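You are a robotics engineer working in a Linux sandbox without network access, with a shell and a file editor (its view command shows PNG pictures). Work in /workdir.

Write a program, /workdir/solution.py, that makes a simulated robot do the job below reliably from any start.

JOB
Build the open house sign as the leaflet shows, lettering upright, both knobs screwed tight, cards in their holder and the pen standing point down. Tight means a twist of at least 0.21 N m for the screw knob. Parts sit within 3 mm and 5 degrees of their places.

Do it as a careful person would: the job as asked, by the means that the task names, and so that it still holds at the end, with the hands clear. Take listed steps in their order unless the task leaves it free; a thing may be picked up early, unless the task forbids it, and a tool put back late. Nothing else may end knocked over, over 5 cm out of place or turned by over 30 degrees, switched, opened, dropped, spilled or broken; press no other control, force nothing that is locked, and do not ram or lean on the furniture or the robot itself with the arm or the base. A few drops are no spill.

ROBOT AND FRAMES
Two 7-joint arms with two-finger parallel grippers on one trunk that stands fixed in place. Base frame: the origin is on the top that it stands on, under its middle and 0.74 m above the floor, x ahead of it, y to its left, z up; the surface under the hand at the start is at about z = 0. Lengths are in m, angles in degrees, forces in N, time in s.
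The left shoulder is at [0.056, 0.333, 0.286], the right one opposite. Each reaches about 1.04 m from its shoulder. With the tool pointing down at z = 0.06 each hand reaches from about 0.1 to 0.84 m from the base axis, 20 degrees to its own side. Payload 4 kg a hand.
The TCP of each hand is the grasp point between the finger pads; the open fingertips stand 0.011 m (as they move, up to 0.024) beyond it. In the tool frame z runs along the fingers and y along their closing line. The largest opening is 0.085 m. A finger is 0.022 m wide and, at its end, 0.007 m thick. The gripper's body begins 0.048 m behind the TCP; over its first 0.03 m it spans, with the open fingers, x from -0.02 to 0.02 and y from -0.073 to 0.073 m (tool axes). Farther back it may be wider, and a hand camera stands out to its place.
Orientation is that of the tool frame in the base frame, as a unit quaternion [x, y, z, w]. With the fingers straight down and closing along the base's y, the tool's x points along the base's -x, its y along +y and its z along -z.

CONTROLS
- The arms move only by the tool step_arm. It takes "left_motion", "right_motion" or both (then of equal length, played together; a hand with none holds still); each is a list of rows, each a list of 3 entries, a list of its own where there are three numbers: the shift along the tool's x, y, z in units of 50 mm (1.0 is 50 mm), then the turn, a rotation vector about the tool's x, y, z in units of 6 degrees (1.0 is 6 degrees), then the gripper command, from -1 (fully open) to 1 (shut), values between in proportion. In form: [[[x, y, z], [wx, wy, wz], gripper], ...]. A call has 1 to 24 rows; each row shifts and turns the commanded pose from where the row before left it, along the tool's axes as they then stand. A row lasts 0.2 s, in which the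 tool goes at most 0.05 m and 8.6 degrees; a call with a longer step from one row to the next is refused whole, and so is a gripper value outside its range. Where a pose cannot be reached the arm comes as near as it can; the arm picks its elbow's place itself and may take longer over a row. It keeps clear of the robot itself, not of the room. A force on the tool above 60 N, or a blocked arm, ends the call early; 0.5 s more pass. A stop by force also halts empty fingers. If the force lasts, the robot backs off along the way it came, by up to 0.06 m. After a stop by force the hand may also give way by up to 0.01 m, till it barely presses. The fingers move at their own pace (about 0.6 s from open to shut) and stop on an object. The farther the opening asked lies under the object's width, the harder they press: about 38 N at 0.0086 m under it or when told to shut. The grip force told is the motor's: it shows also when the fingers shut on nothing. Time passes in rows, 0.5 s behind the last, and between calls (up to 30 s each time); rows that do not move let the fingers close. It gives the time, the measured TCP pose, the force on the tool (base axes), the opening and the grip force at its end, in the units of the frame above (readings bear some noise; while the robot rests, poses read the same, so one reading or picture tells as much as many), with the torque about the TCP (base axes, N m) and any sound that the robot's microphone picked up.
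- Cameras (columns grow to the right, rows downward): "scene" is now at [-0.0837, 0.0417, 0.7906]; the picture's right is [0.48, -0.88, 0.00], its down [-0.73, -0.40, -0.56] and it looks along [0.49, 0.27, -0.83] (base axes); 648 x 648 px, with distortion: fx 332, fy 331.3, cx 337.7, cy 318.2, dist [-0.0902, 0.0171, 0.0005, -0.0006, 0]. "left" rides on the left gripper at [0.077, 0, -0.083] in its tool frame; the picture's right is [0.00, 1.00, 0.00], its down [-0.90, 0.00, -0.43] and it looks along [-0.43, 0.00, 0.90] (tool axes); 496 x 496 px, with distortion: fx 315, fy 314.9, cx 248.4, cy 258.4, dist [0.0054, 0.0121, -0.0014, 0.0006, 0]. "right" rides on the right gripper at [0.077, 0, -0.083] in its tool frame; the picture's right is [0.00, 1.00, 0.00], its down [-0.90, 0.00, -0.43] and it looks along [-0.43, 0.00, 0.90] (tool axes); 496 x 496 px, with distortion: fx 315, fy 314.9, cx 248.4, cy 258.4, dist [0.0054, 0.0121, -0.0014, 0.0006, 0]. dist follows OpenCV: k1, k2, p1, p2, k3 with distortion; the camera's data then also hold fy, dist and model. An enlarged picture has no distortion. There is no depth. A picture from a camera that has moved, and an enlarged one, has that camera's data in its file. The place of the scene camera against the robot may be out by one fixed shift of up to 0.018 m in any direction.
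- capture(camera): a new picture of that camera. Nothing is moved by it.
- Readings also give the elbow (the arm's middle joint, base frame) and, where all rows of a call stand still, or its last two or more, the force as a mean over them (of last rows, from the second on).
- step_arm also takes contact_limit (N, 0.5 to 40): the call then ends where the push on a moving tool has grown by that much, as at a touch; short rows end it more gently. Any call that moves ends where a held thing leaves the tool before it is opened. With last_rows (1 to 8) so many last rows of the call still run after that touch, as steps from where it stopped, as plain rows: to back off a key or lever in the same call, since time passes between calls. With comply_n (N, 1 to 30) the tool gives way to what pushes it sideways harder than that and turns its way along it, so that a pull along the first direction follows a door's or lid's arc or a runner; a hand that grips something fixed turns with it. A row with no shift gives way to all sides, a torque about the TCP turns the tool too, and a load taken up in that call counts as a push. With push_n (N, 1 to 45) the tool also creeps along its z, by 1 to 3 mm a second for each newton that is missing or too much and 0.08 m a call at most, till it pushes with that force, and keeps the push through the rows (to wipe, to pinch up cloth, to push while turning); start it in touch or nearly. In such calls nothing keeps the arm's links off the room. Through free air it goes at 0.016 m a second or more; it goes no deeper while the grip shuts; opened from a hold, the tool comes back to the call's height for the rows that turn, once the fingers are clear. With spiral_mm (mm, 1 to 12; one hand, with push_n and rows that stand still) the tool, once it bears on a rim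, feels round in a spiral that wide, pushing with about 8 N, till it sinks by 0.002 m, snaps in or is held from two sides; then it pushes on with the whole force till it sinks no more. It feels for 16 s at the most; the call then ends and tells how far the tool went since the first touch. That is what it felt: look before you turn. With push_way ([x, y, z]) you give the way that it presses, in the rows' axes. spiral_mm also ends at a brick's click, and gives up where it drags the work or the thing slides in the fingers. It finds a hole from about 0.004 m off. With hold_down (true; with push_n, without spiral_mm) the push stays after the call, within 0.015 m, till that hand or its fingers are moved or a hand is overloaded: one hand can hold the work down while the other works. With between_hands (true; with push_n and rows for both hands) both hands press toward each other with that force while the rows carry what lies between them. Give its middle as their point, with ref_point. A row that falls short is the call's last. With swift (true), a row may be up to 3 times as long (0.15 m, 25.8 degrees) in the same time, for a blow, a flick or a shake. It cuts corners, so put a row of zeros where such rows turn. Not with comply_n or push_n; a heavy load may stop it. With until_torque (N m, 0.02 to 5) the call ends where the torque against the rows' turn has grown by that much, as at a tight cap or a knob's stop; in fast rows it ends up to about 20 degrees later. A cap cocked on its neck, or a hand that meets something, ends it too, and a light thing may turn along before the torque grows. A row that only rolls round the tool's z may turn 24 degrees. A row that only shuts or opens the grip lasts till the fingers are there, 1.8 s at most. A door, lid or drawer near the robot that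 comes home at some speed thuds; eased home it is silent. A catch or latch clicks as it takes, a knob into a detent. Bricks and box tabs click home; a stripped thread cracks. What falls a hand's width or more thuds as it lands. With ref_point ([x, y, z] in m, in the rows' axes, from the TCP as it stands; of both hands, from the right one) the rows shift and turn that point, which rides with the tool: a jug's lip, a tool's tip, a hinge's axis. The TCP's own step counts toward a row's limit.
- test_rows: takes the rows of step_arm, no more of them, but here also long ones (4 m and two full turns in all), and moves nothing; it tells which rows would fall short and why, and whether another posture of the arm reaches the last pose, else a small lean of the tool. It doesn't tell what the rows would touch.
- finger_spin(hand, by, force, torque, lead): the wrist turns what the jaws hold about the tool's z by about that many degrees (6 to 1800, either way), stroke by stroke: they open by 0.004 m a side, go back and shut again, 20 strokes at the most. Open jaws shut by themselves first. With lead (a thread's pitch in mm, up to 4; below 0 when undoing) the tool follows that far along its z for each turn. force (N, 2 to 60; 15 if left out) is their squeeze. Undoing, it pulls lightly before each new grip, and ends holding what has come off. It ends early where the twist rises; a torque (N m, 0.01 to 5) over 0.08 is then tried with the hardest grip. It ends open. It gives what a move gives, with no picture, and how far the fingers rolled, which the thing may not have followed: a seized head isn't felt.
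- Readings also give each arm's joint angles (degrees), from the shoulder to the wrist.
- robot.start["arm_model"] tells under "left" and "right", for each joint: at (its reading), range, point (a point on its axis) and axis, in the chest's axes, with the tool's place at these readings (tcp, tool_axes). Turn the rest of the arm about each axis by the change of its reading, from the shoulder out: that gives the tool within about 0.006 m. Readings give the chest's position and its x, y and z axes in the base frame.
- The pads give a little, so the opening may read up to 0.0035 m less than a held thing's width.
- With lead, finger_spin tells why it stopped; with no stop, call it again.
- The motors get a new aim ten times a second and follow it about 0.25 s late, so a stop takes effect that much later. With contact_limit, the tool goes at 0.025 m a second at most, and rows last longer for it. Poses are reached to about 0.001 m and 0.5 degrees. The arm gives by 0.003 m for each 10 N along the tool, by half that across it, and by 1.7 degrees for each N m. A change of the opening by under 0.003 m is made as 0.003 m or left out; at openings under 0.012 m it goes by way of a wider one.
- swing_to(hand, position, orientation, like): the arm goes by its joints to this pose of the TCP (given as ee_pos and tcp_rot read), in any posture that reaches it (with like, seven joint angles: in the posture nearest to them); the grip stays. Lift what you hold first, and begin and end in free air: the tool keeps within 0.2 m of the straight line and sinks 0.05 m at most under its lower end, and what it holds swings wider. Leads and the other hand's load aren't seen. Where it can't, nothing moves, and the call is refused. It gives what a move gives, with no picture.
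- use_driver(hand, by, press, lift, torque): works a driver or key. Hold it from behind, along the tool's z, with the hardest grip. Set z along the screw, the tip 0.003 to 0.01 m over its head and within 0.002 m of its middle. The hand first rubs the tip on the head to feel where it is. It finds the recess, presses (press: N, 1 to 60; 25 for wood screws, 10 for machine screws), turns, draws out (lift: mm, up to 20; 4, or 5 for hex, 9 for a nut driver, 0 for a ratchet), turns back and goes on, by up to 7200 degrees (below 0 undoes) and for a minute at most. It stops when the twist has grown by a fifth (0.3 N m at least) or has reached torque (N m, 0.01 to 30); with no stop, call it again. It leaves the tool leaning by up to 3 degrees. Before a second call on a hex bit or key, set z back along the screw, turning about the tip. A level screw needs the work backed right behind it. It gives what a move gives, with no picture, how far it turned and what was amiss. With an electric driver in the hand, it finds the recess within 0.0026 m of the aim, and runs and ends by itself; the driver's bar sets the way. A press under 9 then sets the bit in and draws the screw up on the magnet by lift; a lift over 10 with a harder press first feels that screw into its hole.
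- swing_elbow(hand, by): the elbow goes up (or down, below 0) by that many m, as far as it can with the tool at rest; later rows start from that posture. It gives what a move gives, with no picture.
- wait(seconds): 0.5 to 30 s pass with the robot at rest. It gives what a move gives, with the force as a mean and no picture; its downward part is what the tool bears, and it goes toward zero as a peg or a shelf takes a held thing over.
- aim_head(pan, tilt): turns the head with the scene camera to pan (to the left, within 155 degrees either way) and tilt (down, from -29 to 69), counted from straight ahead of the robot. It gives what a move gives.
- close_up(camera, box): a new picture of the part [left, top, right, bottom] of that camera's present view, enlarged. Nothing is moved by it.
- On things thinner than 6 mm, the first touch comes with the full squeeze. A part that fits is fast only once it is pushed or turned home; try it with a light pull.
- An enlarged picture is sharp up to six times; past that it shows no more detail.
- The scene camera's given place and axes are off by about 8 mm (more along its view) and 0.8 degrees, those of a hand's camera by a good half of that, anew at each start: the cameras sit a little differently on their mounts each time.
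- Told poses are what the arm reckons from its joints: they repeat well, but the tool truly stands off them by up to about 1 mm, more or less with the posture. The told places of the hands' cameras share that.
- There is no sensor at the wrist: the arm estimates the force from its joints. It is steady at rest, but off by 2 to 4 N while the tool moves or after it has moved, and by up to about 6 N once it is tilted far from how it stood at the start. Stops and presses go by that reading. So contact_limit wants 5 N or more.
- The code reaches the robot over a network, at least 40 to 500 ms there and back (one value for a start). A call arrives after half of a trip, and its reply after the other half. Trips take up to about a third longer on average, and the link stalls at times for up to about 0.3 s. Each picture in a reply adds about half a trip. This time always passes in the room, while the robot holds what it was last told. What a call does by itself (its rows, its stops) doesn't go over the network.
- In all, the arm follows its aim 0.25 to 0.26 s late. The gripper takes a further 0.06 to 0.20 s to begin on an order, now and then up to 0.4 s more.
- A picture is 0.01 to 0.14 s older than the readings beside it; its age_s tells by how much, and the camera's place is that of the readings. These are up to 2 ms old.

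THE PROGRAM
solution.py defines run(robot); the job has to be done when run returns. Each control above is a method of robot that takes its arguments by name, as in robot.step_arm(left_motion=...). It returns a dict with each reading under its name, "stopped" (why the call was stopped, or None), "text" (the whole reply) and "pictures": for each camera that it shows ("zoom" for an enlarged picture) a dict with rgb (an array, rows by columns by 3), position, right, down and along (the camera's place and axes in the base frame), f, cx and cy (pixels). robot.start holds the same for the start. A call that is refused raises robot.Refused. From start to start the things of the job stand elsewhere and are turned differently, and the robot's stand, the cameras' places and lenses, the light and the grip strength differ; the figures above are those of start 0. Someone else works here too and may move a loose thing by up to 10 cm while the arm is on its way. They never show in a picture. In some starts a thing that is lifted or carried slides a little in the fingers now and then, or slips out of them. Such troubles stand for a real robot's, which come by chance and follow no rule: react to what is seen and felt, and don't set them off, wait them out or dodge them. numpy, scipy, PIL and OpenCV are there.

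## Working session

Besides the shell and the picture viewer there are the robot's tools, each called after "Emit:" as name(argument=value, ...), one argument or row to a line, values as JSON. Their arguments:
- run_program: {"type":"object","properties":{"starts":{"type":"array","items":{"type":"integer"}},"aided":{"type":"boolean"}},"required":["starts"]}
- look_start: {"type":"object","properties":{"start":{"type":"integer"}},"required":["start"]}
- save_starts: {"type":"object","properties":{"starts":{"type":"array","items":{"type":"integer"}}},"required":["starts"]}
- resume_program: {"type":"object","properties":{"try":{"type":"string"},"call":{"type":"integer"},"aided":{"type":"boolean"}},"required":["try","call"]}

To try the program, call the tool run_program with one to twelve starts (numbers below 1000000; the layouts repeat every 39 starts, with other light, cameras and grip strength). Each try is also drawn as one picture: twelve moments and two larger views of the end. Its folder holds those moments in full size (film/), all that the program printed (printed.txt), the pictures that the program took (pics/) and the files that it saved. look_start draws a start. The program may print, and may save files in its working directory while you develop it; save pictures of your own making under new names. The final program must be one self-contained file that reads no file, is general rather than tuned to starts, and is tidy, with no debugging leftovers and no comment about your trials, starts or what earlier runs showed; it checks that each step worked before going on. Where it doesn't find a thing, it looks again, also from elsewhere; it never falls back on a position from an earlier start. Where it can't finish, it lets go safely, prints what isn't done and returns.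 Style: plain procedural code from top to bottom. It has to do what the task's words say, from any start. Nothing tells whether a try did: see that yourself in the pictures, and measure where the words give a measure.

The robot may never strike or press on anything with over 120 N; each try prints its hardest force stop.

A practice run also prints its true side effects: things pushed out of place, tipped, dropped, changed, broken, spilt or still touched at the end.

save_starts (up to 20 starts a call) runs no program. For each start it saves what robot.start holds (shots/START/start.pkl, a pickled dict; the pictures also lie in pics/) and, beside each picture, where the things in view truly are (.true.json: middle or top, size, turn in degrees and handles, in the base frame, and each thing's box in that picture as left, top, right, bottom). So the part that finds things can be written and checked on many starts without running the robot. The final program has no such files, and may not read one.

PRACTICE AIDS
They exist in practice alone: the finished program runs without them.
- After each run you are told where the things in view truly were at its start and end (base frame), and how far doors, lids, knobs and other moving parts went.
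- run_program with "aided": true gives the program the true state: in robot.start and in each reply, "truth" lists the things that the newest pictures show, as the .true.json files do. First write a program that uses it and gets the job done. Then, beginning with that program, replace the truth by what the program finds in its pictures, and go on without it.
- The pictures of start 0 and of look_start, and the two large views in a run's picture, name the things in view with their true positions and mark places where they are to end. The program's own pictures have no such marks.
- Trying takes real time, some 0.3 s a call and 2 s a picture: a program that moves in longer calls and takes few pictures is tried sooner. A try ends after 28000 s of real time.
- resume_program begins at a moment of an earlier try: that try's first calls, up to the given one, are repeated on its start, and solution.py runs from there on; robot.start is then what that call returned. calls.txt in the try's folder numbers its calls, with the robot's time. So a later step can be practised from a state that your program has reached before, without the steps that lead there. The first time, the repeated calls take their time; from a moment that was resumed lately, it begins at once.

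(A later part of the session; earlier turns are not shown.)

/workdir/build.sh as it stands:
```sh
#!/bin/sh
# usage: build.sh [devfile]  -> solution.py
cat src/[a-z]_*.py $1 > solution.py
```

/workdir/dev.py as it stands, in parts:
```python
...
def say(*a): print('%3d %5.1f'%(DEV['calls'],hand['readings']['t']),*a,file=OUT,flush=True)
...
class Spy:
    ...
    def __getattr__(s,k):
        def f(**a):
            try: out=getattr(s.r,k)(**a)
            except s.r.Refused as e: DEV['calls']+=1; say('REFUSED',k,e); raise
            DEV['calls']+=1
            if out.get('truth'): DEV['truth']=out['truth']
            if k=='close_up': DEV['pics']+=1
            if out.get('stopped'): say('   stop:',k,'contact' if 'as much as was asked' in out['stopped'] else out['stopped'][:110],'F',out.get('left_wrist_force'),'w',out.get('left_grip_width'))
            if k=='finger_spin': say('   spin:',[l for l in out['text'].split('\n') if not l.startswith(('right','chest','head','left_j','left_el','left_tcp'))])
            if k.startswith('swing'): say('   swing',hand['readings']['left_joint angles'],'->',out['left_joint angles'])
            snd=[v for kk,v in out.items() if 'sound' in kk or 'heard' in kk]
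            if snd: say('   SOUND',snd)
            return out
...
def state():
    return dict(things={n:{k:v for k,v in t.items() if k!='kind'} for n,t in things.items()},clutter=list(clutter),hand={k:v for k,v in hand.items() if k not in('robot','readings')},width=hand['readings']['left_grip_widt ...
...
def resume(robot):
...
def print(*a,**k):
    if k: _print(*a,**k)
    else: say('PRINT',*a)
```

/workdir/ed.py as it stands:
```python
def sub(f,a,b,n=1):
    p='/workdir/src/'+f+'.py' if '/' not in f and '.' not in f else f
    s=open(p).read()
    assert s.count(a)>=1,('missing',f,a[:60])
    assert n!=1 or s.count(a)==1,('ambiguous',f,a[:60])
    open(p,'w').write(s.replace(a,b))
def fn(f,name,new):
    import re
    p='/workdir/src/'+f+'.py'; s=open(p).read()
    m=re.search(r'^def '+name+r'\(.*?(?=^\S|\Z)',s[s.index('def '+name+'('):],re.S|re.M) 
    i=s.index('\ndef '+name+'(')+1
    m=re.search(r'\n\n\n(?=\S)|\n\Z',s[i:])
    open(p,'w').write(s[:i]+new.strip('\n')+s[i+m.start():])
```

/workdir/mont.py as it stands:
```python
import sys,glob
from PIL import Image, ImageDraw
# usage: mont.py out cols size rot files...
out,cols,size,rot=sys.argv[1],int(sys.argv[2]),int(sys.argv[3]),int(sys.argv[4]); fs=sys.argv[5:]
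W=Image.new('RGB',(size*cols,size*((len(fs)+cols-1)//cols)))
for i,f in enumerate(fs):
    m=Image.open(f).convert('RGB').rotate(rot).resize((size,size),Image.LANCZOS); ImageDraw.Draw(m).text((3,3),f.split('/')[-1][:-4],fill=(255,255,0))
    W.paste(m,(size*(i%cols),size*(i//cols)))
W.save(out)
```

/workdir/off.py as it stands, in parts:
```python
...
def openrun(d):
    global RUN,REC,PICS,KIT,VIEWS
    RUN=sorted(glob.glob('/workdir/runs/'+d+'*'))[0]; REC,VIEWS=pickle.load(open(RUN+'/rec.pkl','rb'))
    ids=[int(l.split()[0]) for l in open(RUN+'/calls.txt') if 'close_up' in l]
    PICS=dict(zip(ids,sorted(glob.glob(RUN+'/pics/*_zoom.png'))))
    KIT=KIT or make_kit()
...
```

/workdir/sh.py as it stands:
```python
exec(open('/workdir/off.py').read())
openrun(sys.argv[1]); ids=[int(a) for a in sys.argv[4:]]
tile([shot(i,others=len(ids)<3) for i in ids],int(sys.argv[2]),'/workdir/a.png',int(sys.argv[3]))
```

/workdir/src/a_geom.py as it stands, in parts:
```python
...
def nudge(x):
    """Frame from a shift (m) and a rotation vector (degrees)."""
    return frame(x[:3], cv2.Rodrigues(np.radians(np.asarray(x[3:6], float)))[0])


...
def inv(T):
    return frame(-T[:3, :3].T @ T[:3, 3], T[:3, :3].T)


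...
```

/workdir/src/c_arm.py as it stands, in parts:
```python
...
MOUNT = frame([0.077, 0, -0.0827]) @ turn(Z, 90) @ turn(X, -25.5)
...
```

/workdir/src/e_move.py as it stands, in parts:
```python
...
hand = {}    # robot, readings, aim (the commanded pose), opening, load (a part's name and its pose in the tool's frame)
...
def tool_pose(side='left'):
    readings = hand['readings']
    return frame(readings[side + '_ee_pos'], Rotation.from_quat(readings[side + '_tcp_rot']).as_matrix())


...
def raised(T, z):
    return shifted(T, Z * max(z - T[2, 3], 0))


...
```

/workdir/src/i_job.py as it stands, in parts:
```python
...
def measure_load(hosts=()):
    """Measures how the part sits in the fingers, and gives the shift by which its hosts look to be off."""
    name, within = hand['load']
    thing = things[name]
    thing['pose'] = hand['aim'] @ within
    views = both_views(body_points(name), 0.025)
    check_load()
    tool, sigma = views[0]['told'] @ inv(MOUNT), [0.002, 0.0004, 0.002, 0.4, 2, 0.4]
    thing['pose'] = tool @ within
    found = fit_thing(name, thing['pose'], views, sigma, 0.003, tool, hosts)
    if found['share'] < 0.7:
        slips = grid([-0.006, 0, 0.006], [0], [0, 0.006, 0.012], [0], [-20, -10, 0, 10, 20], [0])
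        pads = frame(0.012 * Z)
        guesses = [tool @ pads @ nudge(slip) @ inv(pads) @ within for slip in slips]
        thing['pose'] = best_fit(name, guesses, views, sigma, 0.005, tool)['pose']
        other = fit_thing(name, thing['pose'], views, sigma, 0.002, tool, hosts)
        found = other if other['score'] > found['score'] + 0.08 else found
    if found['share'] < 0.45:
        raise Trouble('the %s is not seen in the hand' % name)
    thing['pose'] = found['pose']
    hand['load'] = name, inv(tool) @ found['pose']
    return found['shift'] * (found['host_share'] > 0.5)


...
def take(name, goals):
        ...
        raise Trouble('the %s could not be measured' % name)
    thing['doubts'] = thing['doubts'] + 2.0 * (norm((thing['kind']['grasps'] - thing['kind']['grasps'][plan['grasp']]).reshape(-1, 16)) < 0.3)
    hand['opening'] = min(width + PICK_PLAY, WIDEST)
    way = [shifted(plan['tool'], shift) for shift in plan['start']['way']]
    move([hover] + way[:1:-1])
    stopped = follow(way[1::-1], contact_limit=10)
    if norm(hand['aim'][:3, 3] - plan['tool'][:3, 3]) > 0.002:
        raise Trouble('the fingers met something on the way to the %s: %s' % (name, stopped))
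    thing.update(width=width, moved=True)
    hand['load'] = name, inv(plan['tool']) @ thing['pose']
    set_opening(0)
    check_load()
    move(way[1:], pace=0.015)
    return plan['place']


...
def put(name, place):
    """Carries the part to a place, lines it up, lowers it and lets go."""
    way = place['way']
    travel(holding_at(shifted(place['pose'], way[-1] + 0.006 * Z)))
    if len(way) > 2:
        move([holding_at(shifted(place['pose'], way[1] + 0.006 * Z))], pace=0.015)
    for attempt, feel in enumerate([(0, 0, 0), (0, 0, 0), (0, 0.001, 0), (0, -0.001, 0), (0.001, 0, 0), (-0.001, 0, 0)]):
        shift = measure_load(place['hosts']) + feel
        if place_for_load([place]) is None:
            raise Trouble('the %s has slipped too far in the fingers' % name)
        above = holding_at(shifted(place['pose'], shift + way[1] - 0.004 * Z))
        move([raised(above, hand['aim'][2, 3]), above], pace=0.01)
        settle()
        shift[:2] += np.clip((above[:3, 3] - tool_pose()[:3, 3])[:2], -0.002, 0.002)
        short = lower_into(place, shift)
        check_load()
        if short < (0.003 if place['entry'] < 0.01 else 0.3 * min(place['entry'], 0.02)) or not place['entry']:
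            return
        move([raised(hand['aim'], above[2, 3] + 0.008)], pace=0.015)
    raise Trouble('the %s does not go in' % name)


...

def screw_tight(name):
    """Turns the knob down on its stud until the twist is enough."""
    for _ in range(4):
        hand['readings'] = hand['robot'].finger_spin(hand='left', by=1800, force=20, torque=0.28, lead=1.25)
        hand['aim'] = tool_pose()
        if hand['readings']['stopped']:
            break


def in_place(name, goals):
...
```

Emit:
resume_program(
  try="016_start7",
  call=348,
  aided=true,
)

```text
start 7: the program ran to its end; ended at 930 s after 239 calls; force stops 5, the hardest at 93 N; side effects: none; picture: runs/017_start7/film.png
truly, at the start (base frame, m): grooved post middle [0.455, 0.69, 0.101], turned -90.0 degrees; grooved post middle [0.455, 0.6, 0.101], turned 90.0 degrees; green sign strip middle [0.325, 0.645, 0.023], turned -90.0 degrees; red sign panel middle [0.39, 0.645, 0.051], turned -90.0 degrees; blue sign strip middle [0.26, 0.645, 0.023], turned -90.0 degrees; cap rail middle [0.43, 0.39, 0.025], turned -90.0 degrees; card holder middle [0.207, 0.004, 0.014], turned 148.0 degrees; business card pack middle [0.34, 0.105, 0.034], turned -90.0 degrees; guest pen middle [0.425, 0.155, 0.072], turned -90.0 degrees; screw knob middle [0.229, 0.169, 0.023], turned -148.0 degrees; screw knob middle [0.44, 0.237, 0.023], turned 60.0 degrees; studio microphone middle [0.45, -0.188, 0.069], turned -90.0 degrees; sign parts board middle [0.355, 0.39, 0.017], turned -90.0 degrees; white lead middle [0.362, -0.203, 0.003]; sign leaflet middle [0.614, 0.402, 0.133], turned -91.0 degrees; sign base middle [0.295, 0.39, 0.021], turned -90.0 degrees
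truly, at the end (base frame, m): grooved post middle [0.332, 0.496, 0.11], turned -96.0 degrees; grooved post middle [0.516, 0.43, 0.082], turned 138.0 degrees; green sign strip middle [0.387, 0.395, 0.011], turned -87.0 degrees; red sign panel middle [0.417, 0.448, 0.027], turned -62.0 degrees; blue sign strip middle [0.383, 0.378, 0.017], turned -85.0 degrees; cap rail middle [0.429, 0.487, 0.171], turned -8.0 degrees; card holder middle [0.207, 0.004, 0.014], turned 148.0 degrees; business card pack middle [0.34, 0.105, 0.034], turned -90.0 degrees; guest pen middle [0.425, 0.155, 0.072], turned -90.0 degrees; screw knob middle [0.526, 0.488, 0.173], turned 0.0 degrees; screw knob middle [0.456, 0.231, 0.027], turned -62.0 degrees; desk camera middle [0.45, -0.313, 0.051], turned -90.0 degrees; white plug middle [0.345, -0.322, 0.006], turned 180.0 degrees; white plug middle [0.379, -0.322, 0.006], turned -180.0 degrees; blue plug middle [0.313, -0.322, 0.006], turned 180.0 degrees; studio microphone middle [0.45, -0.188, 0.069], turned -90.0 degrees
```

```bash
cd /workdir && awk '{print}' runs/017_start7/log.txt | grep -v " swing " | cut -c1-700 | head -50
```

```text
348 483.0 === bring first knob
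348 483.0 plan first knob cost 0.8 tool (0.256 0.151 0.047 lean 0 cam 89) grasp [ 0.  0. 39.] to [0.331, 0.292, 0.191] t0 0.2s
352 488.8    fit first knob pic 352 n 1 sh 0.75 p 0.94 (0.2559 0.1511 0.0267 y14.0 t0.0) err[ 0.9  1.1 -0.3] T[y17 t0] 
352 488.8 plan first knob cost -3.2 tool (0.256 0.151 0.047 lean 0 cam 89) grasp [ 0.  0. 39.] to [0.331, 0.292, 0.191] t0 0.2s
355 494.0 grip 0.000 -> 0.0300 24.7
362 500.3    fit first knob pic 361 n 1 sh 0.63 p 0.94 (0.3316 0.2924 0.2320 y14.9 t0.6) err[0.6 0.4 0. ] T[y23 t0] host 0.79
362 500.3    fit first knob pic 361 n 45 sh 0.63 p 0.94 (0.3316 0.2924 0.2320 y14.9 t0.7) err[ 0.6  0.4 -0. ] T[y23 t0] 
362 500.3    fit first knob pic 361 n 1 sh 0.64 p 0.94 (0.3316 0.2923 0.2319 y14.9 t0.9) err[ 0.6  0.3 -0.1] T[y23 t0] host 0.79
362 500.3 load moved [-0.5  0.3  1.9 -0.1  0.9  0. ] host shift [0.2 0.2 0. ] w 0.03
365 504.2    stop: step_arm contact F [0.9, 0.3, -0.4] w 0.03
366 506.5 lowered short 8.2 (0.331 0.293 0.240 lean 1 cam 90) F [0.7, 0.6, -0.8]
370 508.3    fit first knob pic 369 n 1 sh 0.64 p 0.94 (0.3314 0.2932 0.2307 y14.9 t0.5) err[ 0.4  0.2 -0.3] T[y23 t0] host 0.40
370 508.3    fit first knob pic 369 n 45 sh 0.64 p 0.94 (0.3313 0.2932 0.2306 y14.9 t0.6) err[ 0.3  0.2 -0.4] T[y23 t0] 
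370 508.3    fit first knob pic 369 n 1 sh 0.63 p 0.94 (0.3313 0.2932 0.2306 y14.9 t0.7) err[ 0.3  0.2 -0.4] T[y23 t0] host 0.40
370 508.3 load moved [-0.2  0.  -0.1  0.   0.7 -0. ] host shift [-0.  0.  0.] w 0.03
373 512.1    stop: step_arm contact F [0.8, -0.9, 0.2] w 0.03
374 514.5 lowered short 8.2 (0.331 0.293 0.240 lean 2 cam 90) F [0.6, -0.9, 0.0]
378 516.3    fit first knob pic 377 n 1 sh 0.64 p 0.94 (0.3314 0.2925 0.2318 y14.9 t0.5) err[ 0.4 -0.5 -0.2] T[y23 t1] host 0.78
378 516.3    fit first knob pic 377 n 45 sh 0.63 p 0.94 (0.3314 0.2924 0.2317 y14.9 t0.6) err[ 0.4 -0.6 -0.3] T[y23 t1] 
378 516.3    fit first knob pic 377 n 1 sh 0.64 p 0.94 (0.3314 0.2925 0.2317 y14.9 t0.6) err[ 0.4 -0.5 -0.3] T[y23 t1] host 0.79
378 516.3 load moved [-0.4 -0.1  0.2  0.1  0.6 -0. ] host shift [ 0.2 -0.6  0. ] w 0.03
381 520.1    stop: step_arm contact F [-0.1, 1.0, 0.8] w 0.0295
382 522.4 lowered short 8.2 (0.331 0.294 0.240 lean 2 cam 90) F [0.1, 0.9, 0.3]
386 524.2    fit first knob pic 385 n 1 sh 0.64 p 0.93 (0.3318 0.2927 0.2317 y15.4 t0.3) err[ 0.8 -0.3 -0.3] T[y24 t1] host 0.77
386 524.2    fit first knob pic 385 n 45 sh 0.64 p 0.93 (0.3318 0.2929 0.2319 y15.4 t0.2) err[ 0.8 -0.1 -0.1] T[y24 t1] 
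386 524.2    fit first knob pic 385 n 1 sh 0.65 p 0.93 (0.3318 0.2928 0.2317 y15.4 t0.3) err[ 0.8 -0.2 -0.3] T[y24 t1] host 0.77
386 524.2 load moved [ 0.   0.  -0.2  0.1  0.2 -0. ] host shift [ 0.2 -0.5  0. ] w 0.0295
389 528.1    stop: step_arm contact F [2.3, -0.2, 1.4] w 0.0295
390 530.4 lowered short 8.3 (0.331 0.292 0.240 lean 2 cam 90) F [2.3, -0.2, 1.1]
394 532.2    fit first knob pic 393 n 1 sh 0.64 p 0.94 (0.3316 0.2917 0.2307 y14.8 t0.9) err[ 0.6  0.7 -0.3] T[y23 t0] host 0.41
394 532.2    fit first knob pic 393 n 45 sh 0.62 p 0.94 (0.3316 0.2914 0.2304 y14.8 t1.3) err[ 0.6  0.4 -0.6] T[y23 t0] 
394 532.2    fit first knob pic 393 n 1 sh 0.64 p 0.94 (0.3316 0.2916 0.2307 y14.8 t1.1) err[ 0.6  0.6 -0.3] T[y23 t0] host 0.41
394 532.2 load moved [-0.1  0.1 -0.3 -0.   0.9 -0. ] host shift [-0. -0.  0.] w 0.0295
394 532.2 TROUBLE in put : the first knob has slipped too far in the fingers
396 537.2 PRINT the first knob has slipped too far in the fingers; trying again
397 537.2    stop: step_arm stopped in row 7 (left hand): the force on the tool passed its limit at 87 N (the readings are from after the  F [-0.8, 0.4, 6.0] w 0.0308
398 540.3 TROUBLE in move : the arm was stopped: stopped in row 7 (left hand): the force on the tool passed its limit at 87 N (the readings are from after the stop); the commanded pose is now the measured one
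400 543.5 PRINT the arm was stopped: stopped in row 7 (left hand): the force on the tool passed its limit at 87 N (the readings are from after the stop); the commanded pose is now the measured one; trying again
401 543.5    stop: step_arm stopped in row 5 (left hand): the force on the tool passed its limit at 82 N (the readings are from after the  F [0.8, -2.5, 5.1] w 0.0344
402 546.9 TROUBLE in move : the arm was stopped: stopped in row 5 (left hand): the force on the tool passed its limit at 82 N (the readings are from after the stop); the commanded pose is now the measured one
404 550.1 PRINT the arm was stopped: stopped in row 5 (left hand): the force on the tool passed its limit at 82 N (the readings are from after the stop); the commanded pose is now the measured one; trying again
405 550.1    stop: step_arm stopped in row 4 (left hand): the force on the tool passed its limit at 93 N (the readings are from after the  F [-0.4, 0.1, 5.0] w 0.0304
406 552.7 TROUBLE in move : the arm was stopped: stopped in row 4 (left hand): the force on the tool passed its limit at 93 N (the readings are from after the stop); the commanded pose is now the measured one
408 555.9 PRINT the arm was stopped: stopped in row 4 (left hand): the force on the tool passed its limit at 93 N (the readings are from after the stop); the commanded pose is now the measured one; trying again
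409 555.9    stop: step_arm stopped in row 4 (left hand): the force on the tool passed its limit at 84 N (the readings are from after the  F [0.5, -1.2, 3.6] w 0.0304
410 558.3 TROUBLE in move : the arm was stopped: stopped in row 4 (left hand): the force on the tool passed its limit at 84 N (the readings are from after the stop); the commanded pose is now the measured one
412 561.6 PRINT the arm was stopped: stopped in row 4 (left hand): the force on the tool passed its limit at 84 N (the readings are from after the stop); the commanded pose is now the measured one; trying again
413 561.6    stop: step_arm stopped in row 4 (left hand): the force on the tool passed its limit at 87 N (the readings are from after the  F [0.4, 0.0, -0.4] w 0.0099
414 564.0 TROUBLE in move : the arm was stopped: stopped in row 4 (left hand): the force on the tool passed its limit at 87 N (the readings are from after the stop); the commanded pose is now the measured one
416 566.2 grip 0.039 -> 0.0388 0.1
```

View /workdir/runs/017_start7/film.png

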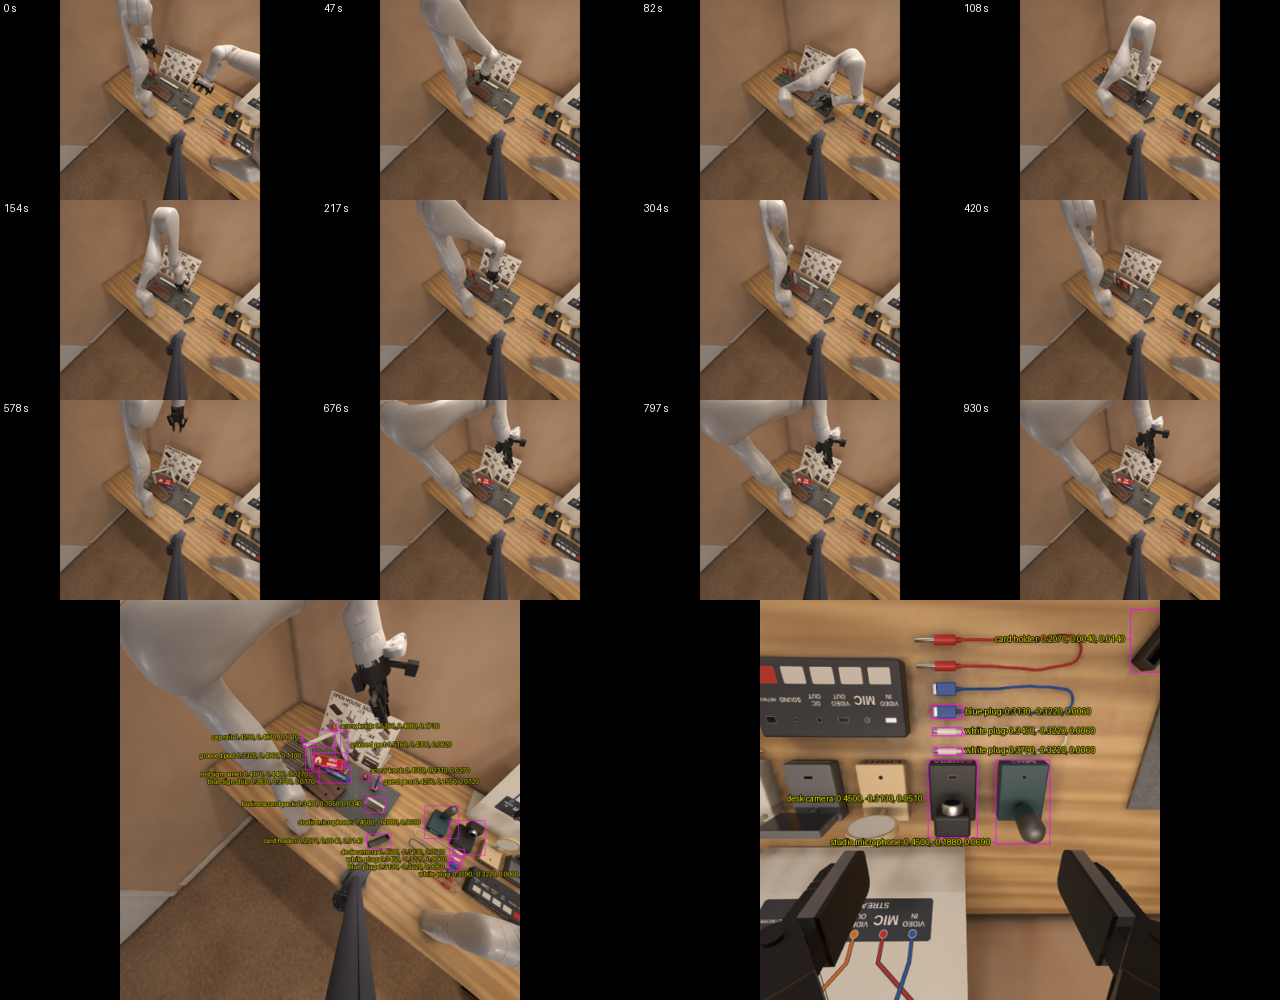

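```bash
cd /workdir && ls runs/017_start7/pics | head -30; grep -c . runs/017_start7/calls.txt; grep close_up runs/017_start7/calls.txt | awk '$1>346' | head -14
```

```text
391_zoom.json
391_zoom.png
395_zoom.json
395_zoom.png
405_zoom.json
405_zoom.png
406_zoom.json
406_zoom.png
413_zoom.json
413_zoom.png
414_zoom.json
414_zoom.png
421_zoom.json
421_zoom.png
422_zoom.json
422_zoom.png
430_zoom.json
430_zoom.png
431_zoom.json
431_zoom.png
438_zoom.json
438_zoom.png
439_zoom.json
439_zoom.png
468_zoom.json
468_zoom.png
469_zoom.json
469_zoom.png
473_zoom.json
473_zoom.png
587
347 482.9 s close_up
348 483.0 s close_up
352 488.9 s close_up
361 500.4 s close_up
362 500.5 s close_up
369 508.4 s close_up
370 508.5 s close_up
377 516.4 s close_up
378 516.5 s close_up
385 524.3 s close_up
386 524.4 s close_up
393 532.3 s close_up
394 532.4 s close_up
422 574.1 s close_up
```

```bash
cd /workdir/runs/017_start7/pics && python /workdir/mont.py /workdir/a.png 3 400 0 406_zoom.png 414_zoom.png 422_zoom.png 405_zoom.png 413_zoom.png 439_zoom.png
```

```text
(no output)
```

View /workdir/a.png

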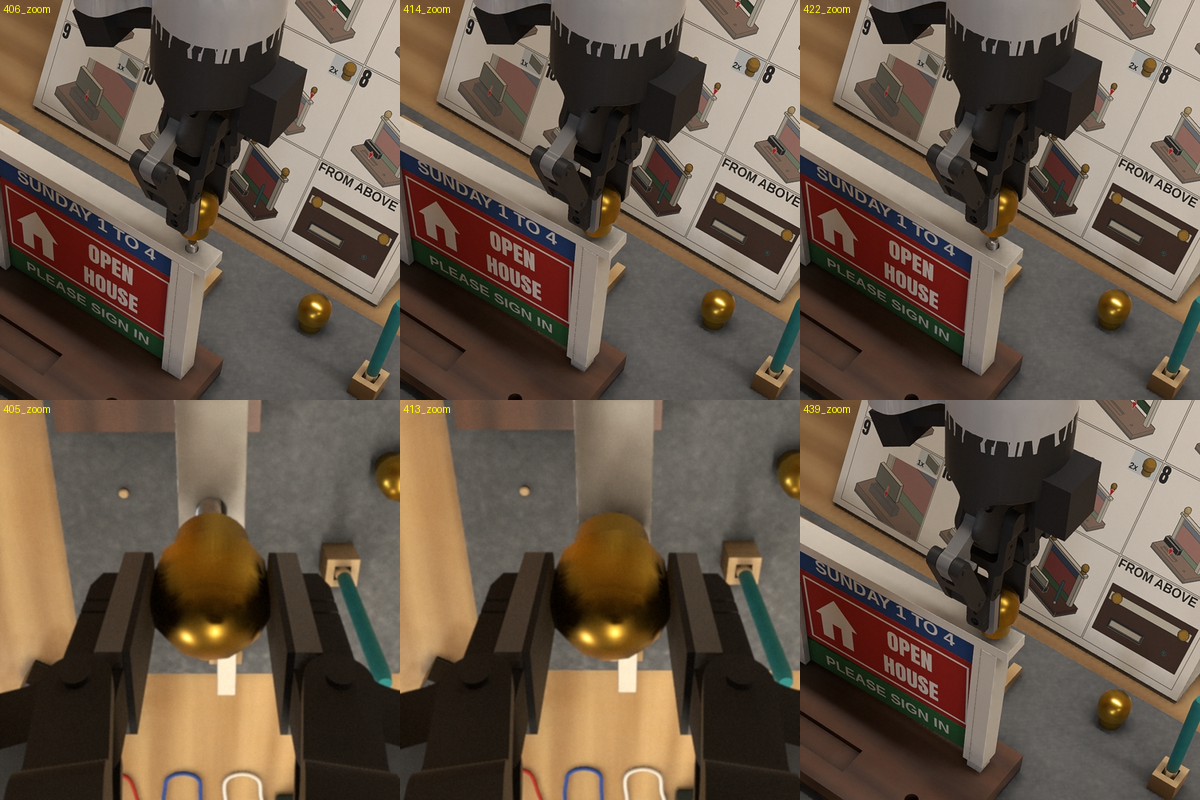

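```bash
cd /workdir
cat > e1.py <<'E'
exec(open('ed.py').read())
sub('i_job',"""        if short < (0.003 if place['entry'] < 0.01 else 0.3 * min(place['entry'], 0.02)) or not place['entry']:
            return
""","""        if short < (0.0093 if place['axial'] else np.clip(0.3 * place['entry'], 0.003, 0.006)) or not place['entry']:
            return
""")
fn('i_job','screw_tight','''
def screw_tight(name):
    """Turns the knob down on its stud until the twist is enough."""
    for _ in range(4):
        hand['readings'] = hand['robot'].finger_spin(hand='left', by=1800, force=15, torque=0.28, lead=1.25)
        hand['aim'] = tool_pose()
        if hand['readings']['stopped']:
            break
''')
sub('i_job',"""    tool, sigma = views[0]['told'] @ inv(MOUNT), [0.002, 0.0004, 0.002, 0.4, 2, 0.4]
    thing['pose'] = tool @ within
""","""    tool, sigma = views[0]['told'] @ inv(MOUNT), [0.002, 0.0004, 0.002, 0.4, 2, 0.4]
    thing['pose'] = tool @ thing['gripped']
""")
sub('i_job',"guesses = [tool @ pads @ nudge(slip) @ inv(pads) @ within for slip in slips]","guesses = [tool @ pads @ nudge(slip) @ inv(pads) @ thing['gripped'] for slip in slips] + [tool @ within]")
sub('i_job',"""    thing.update(width=width, moved=True)
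    hand['load'] = name, inv(plan['tool']) @ thing['pose']
""","""    thing.update(width=width, moved=True, gripped=inv(plan['tool']) @ thing['pose'])
    hand['load'] = name, thing['gripped']
""")
sub('dev.py',"if k=='finger_spin': say('   spin:',[l for l in out['text'].split('\\n') if not l.startswith(('right','chest','head','left_j','left_el','left_tcp'))])","if k=='finger_spin': say('   spin:',[l for l in out['text'].split('\\n') if not l.startswith(('right','chest','head','left_j','left_el'))],[k for k in out if not k.startswith(('left','right'))])")
E
python e1.py; ./build.sh dev.py
```

```text
(no output)
```

Emit:
resume_program(
  try="016_start7",
  call=348,
  aided=true,
)

```text
start 7: the program ran to its end; ended at 984 s after 95 calls; force stops 0; side effects: none; picture: runs/018_start7/film.png
truly, at the start (base frame, m): grooved post middle [0.455, 0.69, 0.101], turned -90.0 degrees; grooved post middle [0.455, 0.6, 0.101], turned 90.0 degrees; green sign strip middle [0.325, 0.645, 0.023], turned -90.0 degrees; red sign panel middle [0.39, 0.645, 0.051], turned -90.0 degrees; blue sign strip middle [0.26, 0.645, 0.023], turned -90.0 degrees; cap rail middle [0.43, 0.39, 0.025], turned -90.0 degrees; card holder middle [0.207, 0.004, 0.014], turned 148.0 degrees; business card pack middle [0.34, 0.105, 0.034], turned -90.0 degrees; guest pen middle [0.425, 0.155, 0.072], turned -90.0 degrees; screw knob middle [0.229, 0.169, 0.023], turned -148.0 degrees; screw knob middle [0.44, 0.237, 0.023], turned 60.0 degrees; studio microphone middle [0.45, -0.188, 0.069], turned -90.0 degrees; sign parts board middle [0.355, 0.39, 0.017], turned -90.0 degrees; white lead middle [0.362, -0.203, 0.003]; sign leaflet middle [0.614, 0.402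, 0.133], turned -91.0 degrees; sign base middle [0.295, 0.39, 0.021], turned -90.0 degrees
truly, at the end (base frame, m): grooved post middle [0.33, 0.488, 0.109], turned -93.0 degrees; grooved post middle [0.33, 0.292, 0.109], turned 87.0 degrees; green sign strip middle [0.33, 0.39, 0.049], turned -90.0 degrees; red sign panel middle [0.33, 0.39, 0.107], turned -90.0 degrees; blue sign strip middle [0.33, 0.39, 0.165], turned -90.0 degrees; cap rail middle [0.33, 0.389, 0.187], turned -90.0 degrees; card holder middle [0.435, 0.253, 0.022], turned -90.0 degrees; business card pack middle [0.34, 0.105, 0.034], turned -90.0 degrees; guest pen middle [0.425, 0.155, 0.072], turned -90.0 degrees; screw knob middle [0.33, 0.292, 0.21], turned 2.0 degrees; screw knob middle [0.33, 0.488, 0.21], turned -78.0 degrees; desk camera middle [0.45, -0.313, 0.051], turned -90.0 degrees; sign leaflet middle [0.614, 0.402, 0.133], turned -91.0 degrees; white plug middle [0.345, -0.322, 0.006], turned 180.0 degrees; white plug middle [0.379, -0.322, 0.006], turned -180.0 degrees; blue plug middle [0.313, -0.322, 0.006], turned 180.0 degrees
```

```bash
cd /workdir && grep -v " swing " runs/018_start7/log.txt | cut -c1-620 | head -80
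```

```text
348 483.0 === bring first knob
348 483.0 plan first knob cost 0.8 tool (0.256 0.151 0.047 lean 0 cam 89) grasp [ 0.  0. 39.] to [0.331, 0.292, 0.191] t0 0.2s
352 488.9    fit first knob pic 352 n 1 sh 0.77 p 0.94 (0.2560 0.1512 0.0267 y13.9 t0.0) err[ 1.   1.2 -0.3] T[y17 t0] 
352 488.9 plan first knob cost -3.2 tool (0.256 0.151 0.047 lean 0 cam 89) grasp [ 0.  0. 39.] to [0.331, 0.292, 0.191] t0 0.2s
355 494.1 grip 0.000 -> 0.0300 24.5
362 500.6    fit first knob pic 361 n 1 sh 0.63 p 0.93 (0.3315 0.2931 0.2321 y14.8 t0.5) err[0.5 0.1 0.1] T[y18 t0] host 0.79
362 500.6    fit first knob pic 361 n 46 sh 0.61 p 0.93 (0.3315 0.2931 0.2320 y14.8 t0.6) err[0.5 0.1 0. ] T[y18 t0] 
362 500.6    fit first knob pic 361 n 1 sh 0.63 p 0.93 (0.3315 0.2930 0.2319 y14.8 t0.8) err[ 0.5  0.  -0.1] T[y18 t0] host 0.79
362 500.6 load moved [-0.5  0.3  1.4 -0.   0.7  0. ] host shift [0.1 0.4 0. ] w 0.03
365 504.8    stop: step_arm contact F [0.9, 0.4, 0.8] w 0.03
366 507.1 lowered short 8.6 (0.331 0.294 0.240 lean 1 cam 90) F [1.0, 0.3, 0.6]
367 507.1    spin: ['t: 573.3', 'left_ee_pos: [0.3304, 0.2944, 0.2375]', 'left_tcp_rot: [-0.173, 0.985, -0.008, -0.004]', 'left_wrist_force: [0.1, -1.5, -0.8]', 'left_mean force: [0.02, -1.37, -0.86]', 'left_ft_torque: [0.34, -0.04, 0.13]', 'left_grip_width: 0.0448', 'left_finger_force: 0.1', 'fingers rolled: 970.0', 'strokes: 6'] ['stopped', 'text', 't', 'chest position', 'chest axes', 'head pan, tilt', 'fingers rolled', 'strokes', 'truth', 'pictures']
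368 573.3    spin: ['t: 633.2', 'left_ee_pos: [0.3307, 0.2958, 0.2352]', 'left_tcp_rot: [-0.173, 0.985, -0.001, -0.01]', 'left_wrist_force: [1.3, -0.6, -0.5]', 'left_mean force: [1.0, -0.57, -0.41]', 'left_ft_torque: [0.17, -0.14, 0.07]', 'left_grip_width: 0.0448', 'left_finger_force: 0.0', 'fingers rolled: 720.0', 'strokes: 5'] ['stopped', 'text', 't', 'chest position', 'chest axes', 'head pan, tilt', 'fingers rolled', 'strokes', 'truth', 'pictures']
369 633.2    stop: finger_spin the twist at the wrist rose to the torque asked for F [-0.1, -0.5, -0.7] w 0.0448
369 633.2    spin: ['t: 686.4', 'left_ee_pos: [0.3302, 0.2924, 0.2332]', 'left_tcp_rot: [0.86, -0.51, -0.003, 0.003]', 'left_wrist_force: [-0.1, -0.5, -0.7]', 'left_mean force: [-0.11, -0.41, -0.71]', 'left_ft_torque: [0.14, -0.23, 0.09]', 'left_grip_width: 0.0448', 'left_finger_force: 0.1', 'fingers rolled: 483.0', 'strokes: 5', 'stopped: the twist at the wrist rose to the torque asked for'] ['stopped', 'text', 't', 'chest position', 'chest axes', 'head pan, tilt', 'fingers rolled', 'strokes', 'truth', 'pictures']
370 687.3 grip 0.039 -> 0.0388 0.0
374 689.6    fit first knob pic 373 n 1 sh 0.74 p 0.96 (0.3302 0.2923 0.2104 y-136.2 t0.5) err[0.2 0.3 0.4] T[y2 t0] 
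374 689.6 in place first knob [ -0.5  -0.2   0.7  -0.7   0.2 133.8]
374 689.6 === bring second knob
374 689.6 plan second knob cost 0.0 tool (0.456 0.230 0.043 lean 0 cam -60) grasp [ 0.  0. 35.] to [0.331, 0.488, 0.191] t0 0.3s
378 694.7    fit second knob pic 378 n 1 sh 0.72 p 0.94 (0.4559 0.2309 0.0267 y-45.3 t0.0) err[-0.1 -0.1 -0.3] T[y-62 t0] 
378 694.7 plan second knob cost -4.0 tool (0.456 0.231 0.043 lean 0 cam -60) grasp [ 0.  0. 35.] to [0.331, 0.488, 0.191] t0 0.3s
381 699.9 grip 0.000 -> 0.0300 25.5
388 707.0    fit second knob pic 387 n 1 sh 0.69 p 0.89 (0.3304 0.4875 0.2350 y-44.9 t0.3) err[ 0.4 -0.5  1. ] T[y-61 t0] host 0.60
388 707.0    fit second knob pic 387 n 46 sh 0.68 p 0.89 (0.3304 0.4875 0.2349 y-44.9 t0.2) err[ 0.4 -0.5  0.9] T[y-61 t0] 
388 707.0    fit second knob pic 387 n 1 sh 0.70 p 0.90 (0.3304 0.4873 0.2351 y-44.9 t0.3) err[ 0.4 -0.7  1.1] T[y-61 t0] host 0.60
388 707.0 load moved [ 0.8  0.3 -0.9 -0.   0.1  0. ] host shift [-0.1 -1.1  0. ] w 0.03
391 711.3    stop: step_arm contact F [1.0, 0.6, 0.8] w 0.03
392 713.6 lowered short 9.1 (0.330 0.488 0.234 lean 0 cam -60) F [2.0, 0.9, 0.7]
393 713.6    spin: ['t: 772.6', 'left_ee_pos: [0.3302, 0.4882, 0.2311]', 'left_tcp_rot: [-0.496, 0.868, -0.002, 0.002]', 'left_wrist_force: [0.1, 0.3, 0.2]', 'left_mean force: [0.25, 0.28, 0.13]', 'left_ft_torque: [-0.06, -0.19, 0.17]', 'left_grip_width: 0.0444', 'left_finger_force: 0.1', 'fingers rolled: 780.0', 'strokes: 5'] ['stopped', 'text', 't', 'chest position', 'chest axes', 'head pan, tilt', 'fingers rolled', 'strokes', 'truth', 'pictures']
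394 772.6    spin: ['t: 844.5', 'left_ee_pos: [0.3302, 0.488, 0.2267]', 'left_tcp_rot: [-0.499, 0.866, -0.002, -0.008]', 'left_wrist_force: [-0.3, -0.4, -0.3]', 'left_mean force: [-0.1, -0.38, -0.22]', 'left_ft_torque: [0.17, -0.11, 0.0]', 'left_grip_width: 0.0444', 'left_finger_force: 0.1', 'fingers rolled: 900.0', 'strokes: 6'] ['stopped', 'text', 't', 'chest position', 'chest axes', 'head pan, tilt', 'fingers rolled', 'strokes', 'truth', 'pictures']
395 844.5    stop: finger_spin the twist at the wrist rose to the torque asked for F [0.7, 1.1, -0.3] w 0.0444
395 844.5    spin: ['t: 896.7', 'left_ee_pos: [0.3308, 0.4878, 0.2252]', 'left_tcp_rot: [0.958, -0.288, -0.007, 0.004]', 'left_wrist_force: [0.7, 1.1, -0.3]', 'left_mean force: [0.8, 1.1, -0.2]', 'left_ft_torque: [-0.14, -0.11, 0.19]', 'left_grip_width: 0.0444', 'left_finger_force: 0.1', 'fingers rolled: 501.0', 'strokes: 5', 'stopped: the twist at the wrist rose to the torque asked for'] ['stopped', 'text', 't', 'chest position', 'chest axes', 'head pan, tilt', 'fingers rolled', 'strokes', 'truth', 'pictures']
396 897.7 grip 0.039 -> 0.0384 0.1
400 900.0    fit second knob pic 399 n 1 sh 0.71 p 0.96 (0.3303 0.4881 0.2102 y-19.0 t0.3) err[0.3 0.1 0.2] T[y-78 t0] 
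400 900.0 in place second knob [  -0.3   -0.2    0.5   -0.1   -0.4 -109. ]
400 900.0 === bring holder
406 908.2    fit holder pic 405 n 1 sh 0.39 p 0.24 (0.2125 0.0032 0.0140 y150.7 t2.4) err[ 5.5 -0.8  0. ] T[y148 t0] 
406 908.2    fit holder pic 405 n 24 sh 0.66 p 0.30 (0.2017 0.0101 0.0132 y148.8 t10.3) err[-5.3  6.1 -0.8] T[y148 t0] 
406 908.2    fit holder pic 405 n 1 sh 0.66 p 0.28 (0.2017 0.0100 0.0129 y148.9 t9.6) err[-5.3  6.  -1.1] T[y148 t0] 
406 908.2 plan holder cost 8.6 tool (0.242 -0.018 0.034 lean 48 cam -22) grasp [ 0. 48. 37.] to [0.266, 0.43, 0.028] t2 0.1s
410 914.6    fit holder pic 410 n 1 sh 0.58 p 0.31 (0.2017 0.0095 0.0129 y148.5 t9.6) err[-5.3  5.5 -1.1] T[y148 t0] 
410 914.6 plan holder cost 4.4 tool (0.241 -0.019 0.034 lean 48 cam -22) grasp [ 0. 48. 37.] to [0.266, 0.43, 0.028] t2 0.0s
413 919.3 grip 0.000 -> 0.0260 24.7
414 920.6 TROUBLE in route : there is no clear way for the arm
416 923.9 PRINT there is no clear way for the arm; trying again
424 936.5    fit holder pic 423 n 1 sh 0.77 p 0.50 (0.4375 0.2544 0.0367 y-89.9 t2.3) err[ 1.5 -2.6 -1.3] T[y-90 t2] 
424 936.5 load moved [-0.   0.6 -4.1 -0.1  2.1 -0.1] host shift [0. 0. 0.] w 0.026
427 940.0 lowered short -0.7 (0.435 0.295 0.042 lean 47 cam 90) F [-0.7, 0.5, 7.8]
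428 941.4 grip 0.035 -> 0.0351 0.0
432 943.9    fit holder pic 431 n 1 sh 0.61 p 0.52 (0.4365 0.2507 0.0219 y-90.0 t0.7) err[ 1.5 -2.3 -0.1] T[y-90 t0] 
432 943.9    fit holder pic 431 n 24 sh 0.84 p 0.57 (0.4362 0.2527 0.0221 y-90.1 t178.6) err[ 1.2 -0.3  0.1] T[y-90 t0] 
432 943.9    fit holder pic 431 n 1 sh 0.84 p 0.57 (0.4362 0.2527 0.0222 y-90.1 t178.6) err[ 1.2 -0.3  0.2] T[y-90 t0] 
432 943.9 NOT IN PLACE holder [ 170.4 -177.2    8.2  178.6   -0.2   -0.1]
432 943.9 TROUBLE in plan_move : there is no way to grip the holder
434 957.4 PRINT there is no way to grip the holder; trying again
440 964.0    fit holder pic 439 n 1 sh 0.81 p 0.70 (0.4357 0.2533 0.0227 y-90.1 t179.6) err[0.7 0.3 0.7] T[y-90 t0] 
440 964.0    fit holder pic 439 n 24 sh 0.81 p 0.70 (0.4357 0.2533 0.0227 y-90.1 t179.6) err[0.7 0.3 0.7] T[y-90 t0] 
440 964.0    fit holder pic 439 n 1 sh 0.81 p 0.70 (0.4357 0.2533 0.0227 y-90.1 t179.6) err[0.7 0.3 0.7] T[y-90 t0] 
440 964.0 TROUBLE in plan_move : there is no way to grip the holder
442 977.3 STOPPED there is no way to grip the holder
443 984.4 END cpu 30 pics 19
```

```bash
cd /workdir && cat > e1.py <<'E'
exec(open('ed.py').read())
sub('off.py',"""    PICS=dict(zip(ids,sorted(glob.glob(RUN+'/pics/*_zoom.png'))))""","""    files=sorted(glob.glob(RUN+'/pics/*_zoom.png'),key=lambda f:int(f.split('/')[-1].split('_')[0]))
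    PICS=dict(zip(ids[::-1],files[::-1]))""")
E
python e1.py; python sh.py 018 3 420 405 406 410 431 432 439
```

```text
(no output)
```

View /workdir/a.png

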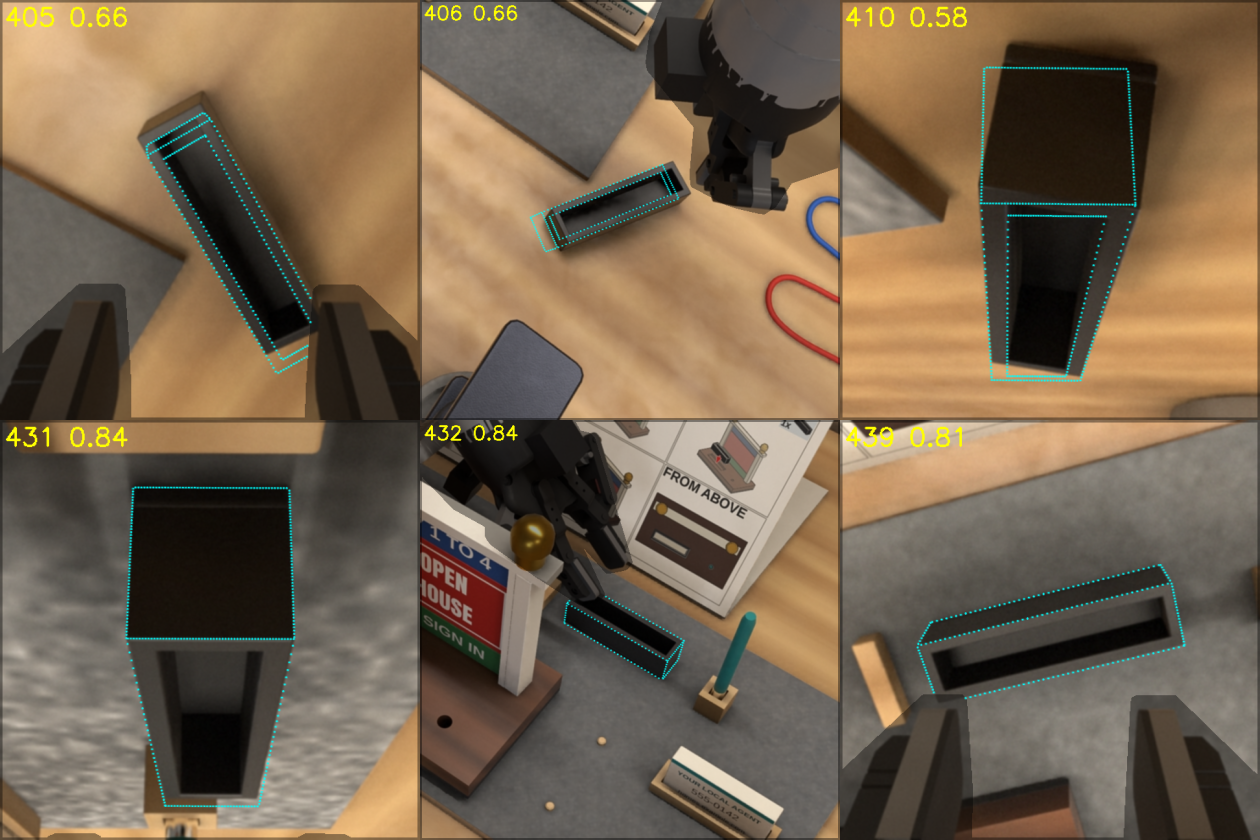

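```bash
cd /workdir && cat > solution.py <<'E'
import numpy as np
def run(robot):
    out=open('log.txt','w')
    def row(deg,g,n=1): return [[[0,0,0],[0,0,deg/6],g]]*n
    def rd(tag,r):
        from scipy.spatial.transform import Rotation
        R=Rotation.from_quat(r['left_tcp_rot']).as_matrix()
        k=[t['yaw'] for t in r.get('truth',[]) if t['name'] in('screw knob','sign base','grooved post')]
        extra=[l for l in r['text'].split('\n') if not l.startswith(('left','right','chest','head','t:'))]
        print(tag,'yaw %.1f'%np.degrees(np.arctan2(R[1,0],R[0,0])),'tz',r['left_ft_torque'][2],'F',r['left_wrist_force'],r['left_grip_width'],r['left_finger_force'],k,extra[:2] if r['stopped'] or 'sound' in r['text'] else '',file=out,flush=True)
    rd('open',robot.wait(seconds=0.5))
    r=robot.step_arm(left_motion=row(20,-0.05,1)+row(0,-0.05,2)); r=robot.step_arm(left_motion=row(-20,-0.05,1)+row(0,-0.05,2)); rd('free back',r)
    r=robot.step_arm(left_motion=row(-20,-0.05,3)+row(0,-0.05,2)); rd('free back',r)
    r=robot.step_arm(left_motion=row(5,-0.05,1)+row(0,-0.05,2)); rd('free fwd',r)
    rd('shut',robot.step_arm(left_motion=row(0,1,1)))
    for i in range(30):
        robot.step_arm(left_motion=row(3,1,1)+row(0,1,2))
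        r=robot.close_up(camera='left',box=[100,200,400,496]) if i%3==2 else None
        q=robot.wait(seconds=0.5); q['truth']=r['truth'] if r else []
        rd('fwd %d'%(3*i+3),q)
E
```

```text
(no output)
```

Emit:
resume_program(
  try="018_start7",
  call=369,
  aided=true,
)

```text
start 7: the program ran to its end; ended at 764 s after 76 calls; force stops 0; side effects: sign knob0 is still touched; picture: runs/019_start7/film.png
truly, at the start (base frame, m): grooved post middle [0.455, 0.69, 0.101], turned -90.0 degrees; grooved post middle [0.455, 0.6, 0.101], turned 90.0 degrees; green sign strip middle [0.325, 0.645, 0.023], turned -90.0 degrees; red sign panel middle [0.39, 0.645, 0.051], turned -90.0 degrees; blue sign strip middle [0.26, 0.645, 0.023], turned -90.0 degrees; cap rail middle [0.43, 0.39, 0.025], turned -90.0 degrees; card holder middle [0.207, 0.004, 0.014], turned 148.0 degrees; business card pack middle [0.34, 0.105, 0.034], turned -90.0 degrees; guest pen middle [0.425, 0.155, 0.072], turned -90.0 degrees; screw knob middle [0.229, 0.169, 0.023], turned -148.0 degrees; screw knob middle [0.44, 0.237, 0.023], turned 60.0 degrees; studio microphone middle [0.45, -0.188, 0.069], turned -90.0 degrees; sign parts board middle [0.355, 0.39, 0.017], turned -90.0 degrees; white lead middle [0.362, -0.203, 0.003]; sign leaflet middle [0.614, 0.402, 0.133], turned -91.0 degrees; sign base middle [0.295, 0.39, 0.021], turned -90.0 degrees
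truly, at the end (base frame, m): grooved post middle [0.333, 0.488, 0.109], turned -90.0 degrees; grooved post middle [0.33, 0.292, 0.109], turned 85.0 degrees; green sign strip middle [0.331, 0.39, 0.049], turned -90.0 degrees; red sign panel middle [0.331, 0.39, 0.107], turned -91.0 degrees; blue sign strip middle [0.332, 0.39, 0.165], turned -91.0 degrees; cap rail middle [0.333, 0.389, 0.187], turned -91.0 degrees; card holder middle [0.207, 0.004, 0.014], turned 148.0 degrees; business card pack middle [0.34, 0.105, 0.034], turned -90.0 degrees; guest pen middle [0.425, 0.155, 0.072], turned -90.0 degrees; screw knob middle [0.33, 0.292, 0.21], turned -10.0 degrees; screw knob middle [0.456, 0.231, 0.027], turned -62.0 degrees; sign base middle [0.295, 0.39, 0.021], turned -90.0 degrees; sign parts board middle [0.355, 0.39, 0.017], turned -90.0 degrees; sign leaflet middle [0.614, 0.402, 0.133], turned -91.0 degrees; desk camera middle [0.45, -0.313, 0.051], turned -90.0 degrees; white plug middle [0.345, -0.322, 0.006], turned 180.0 degrees
```

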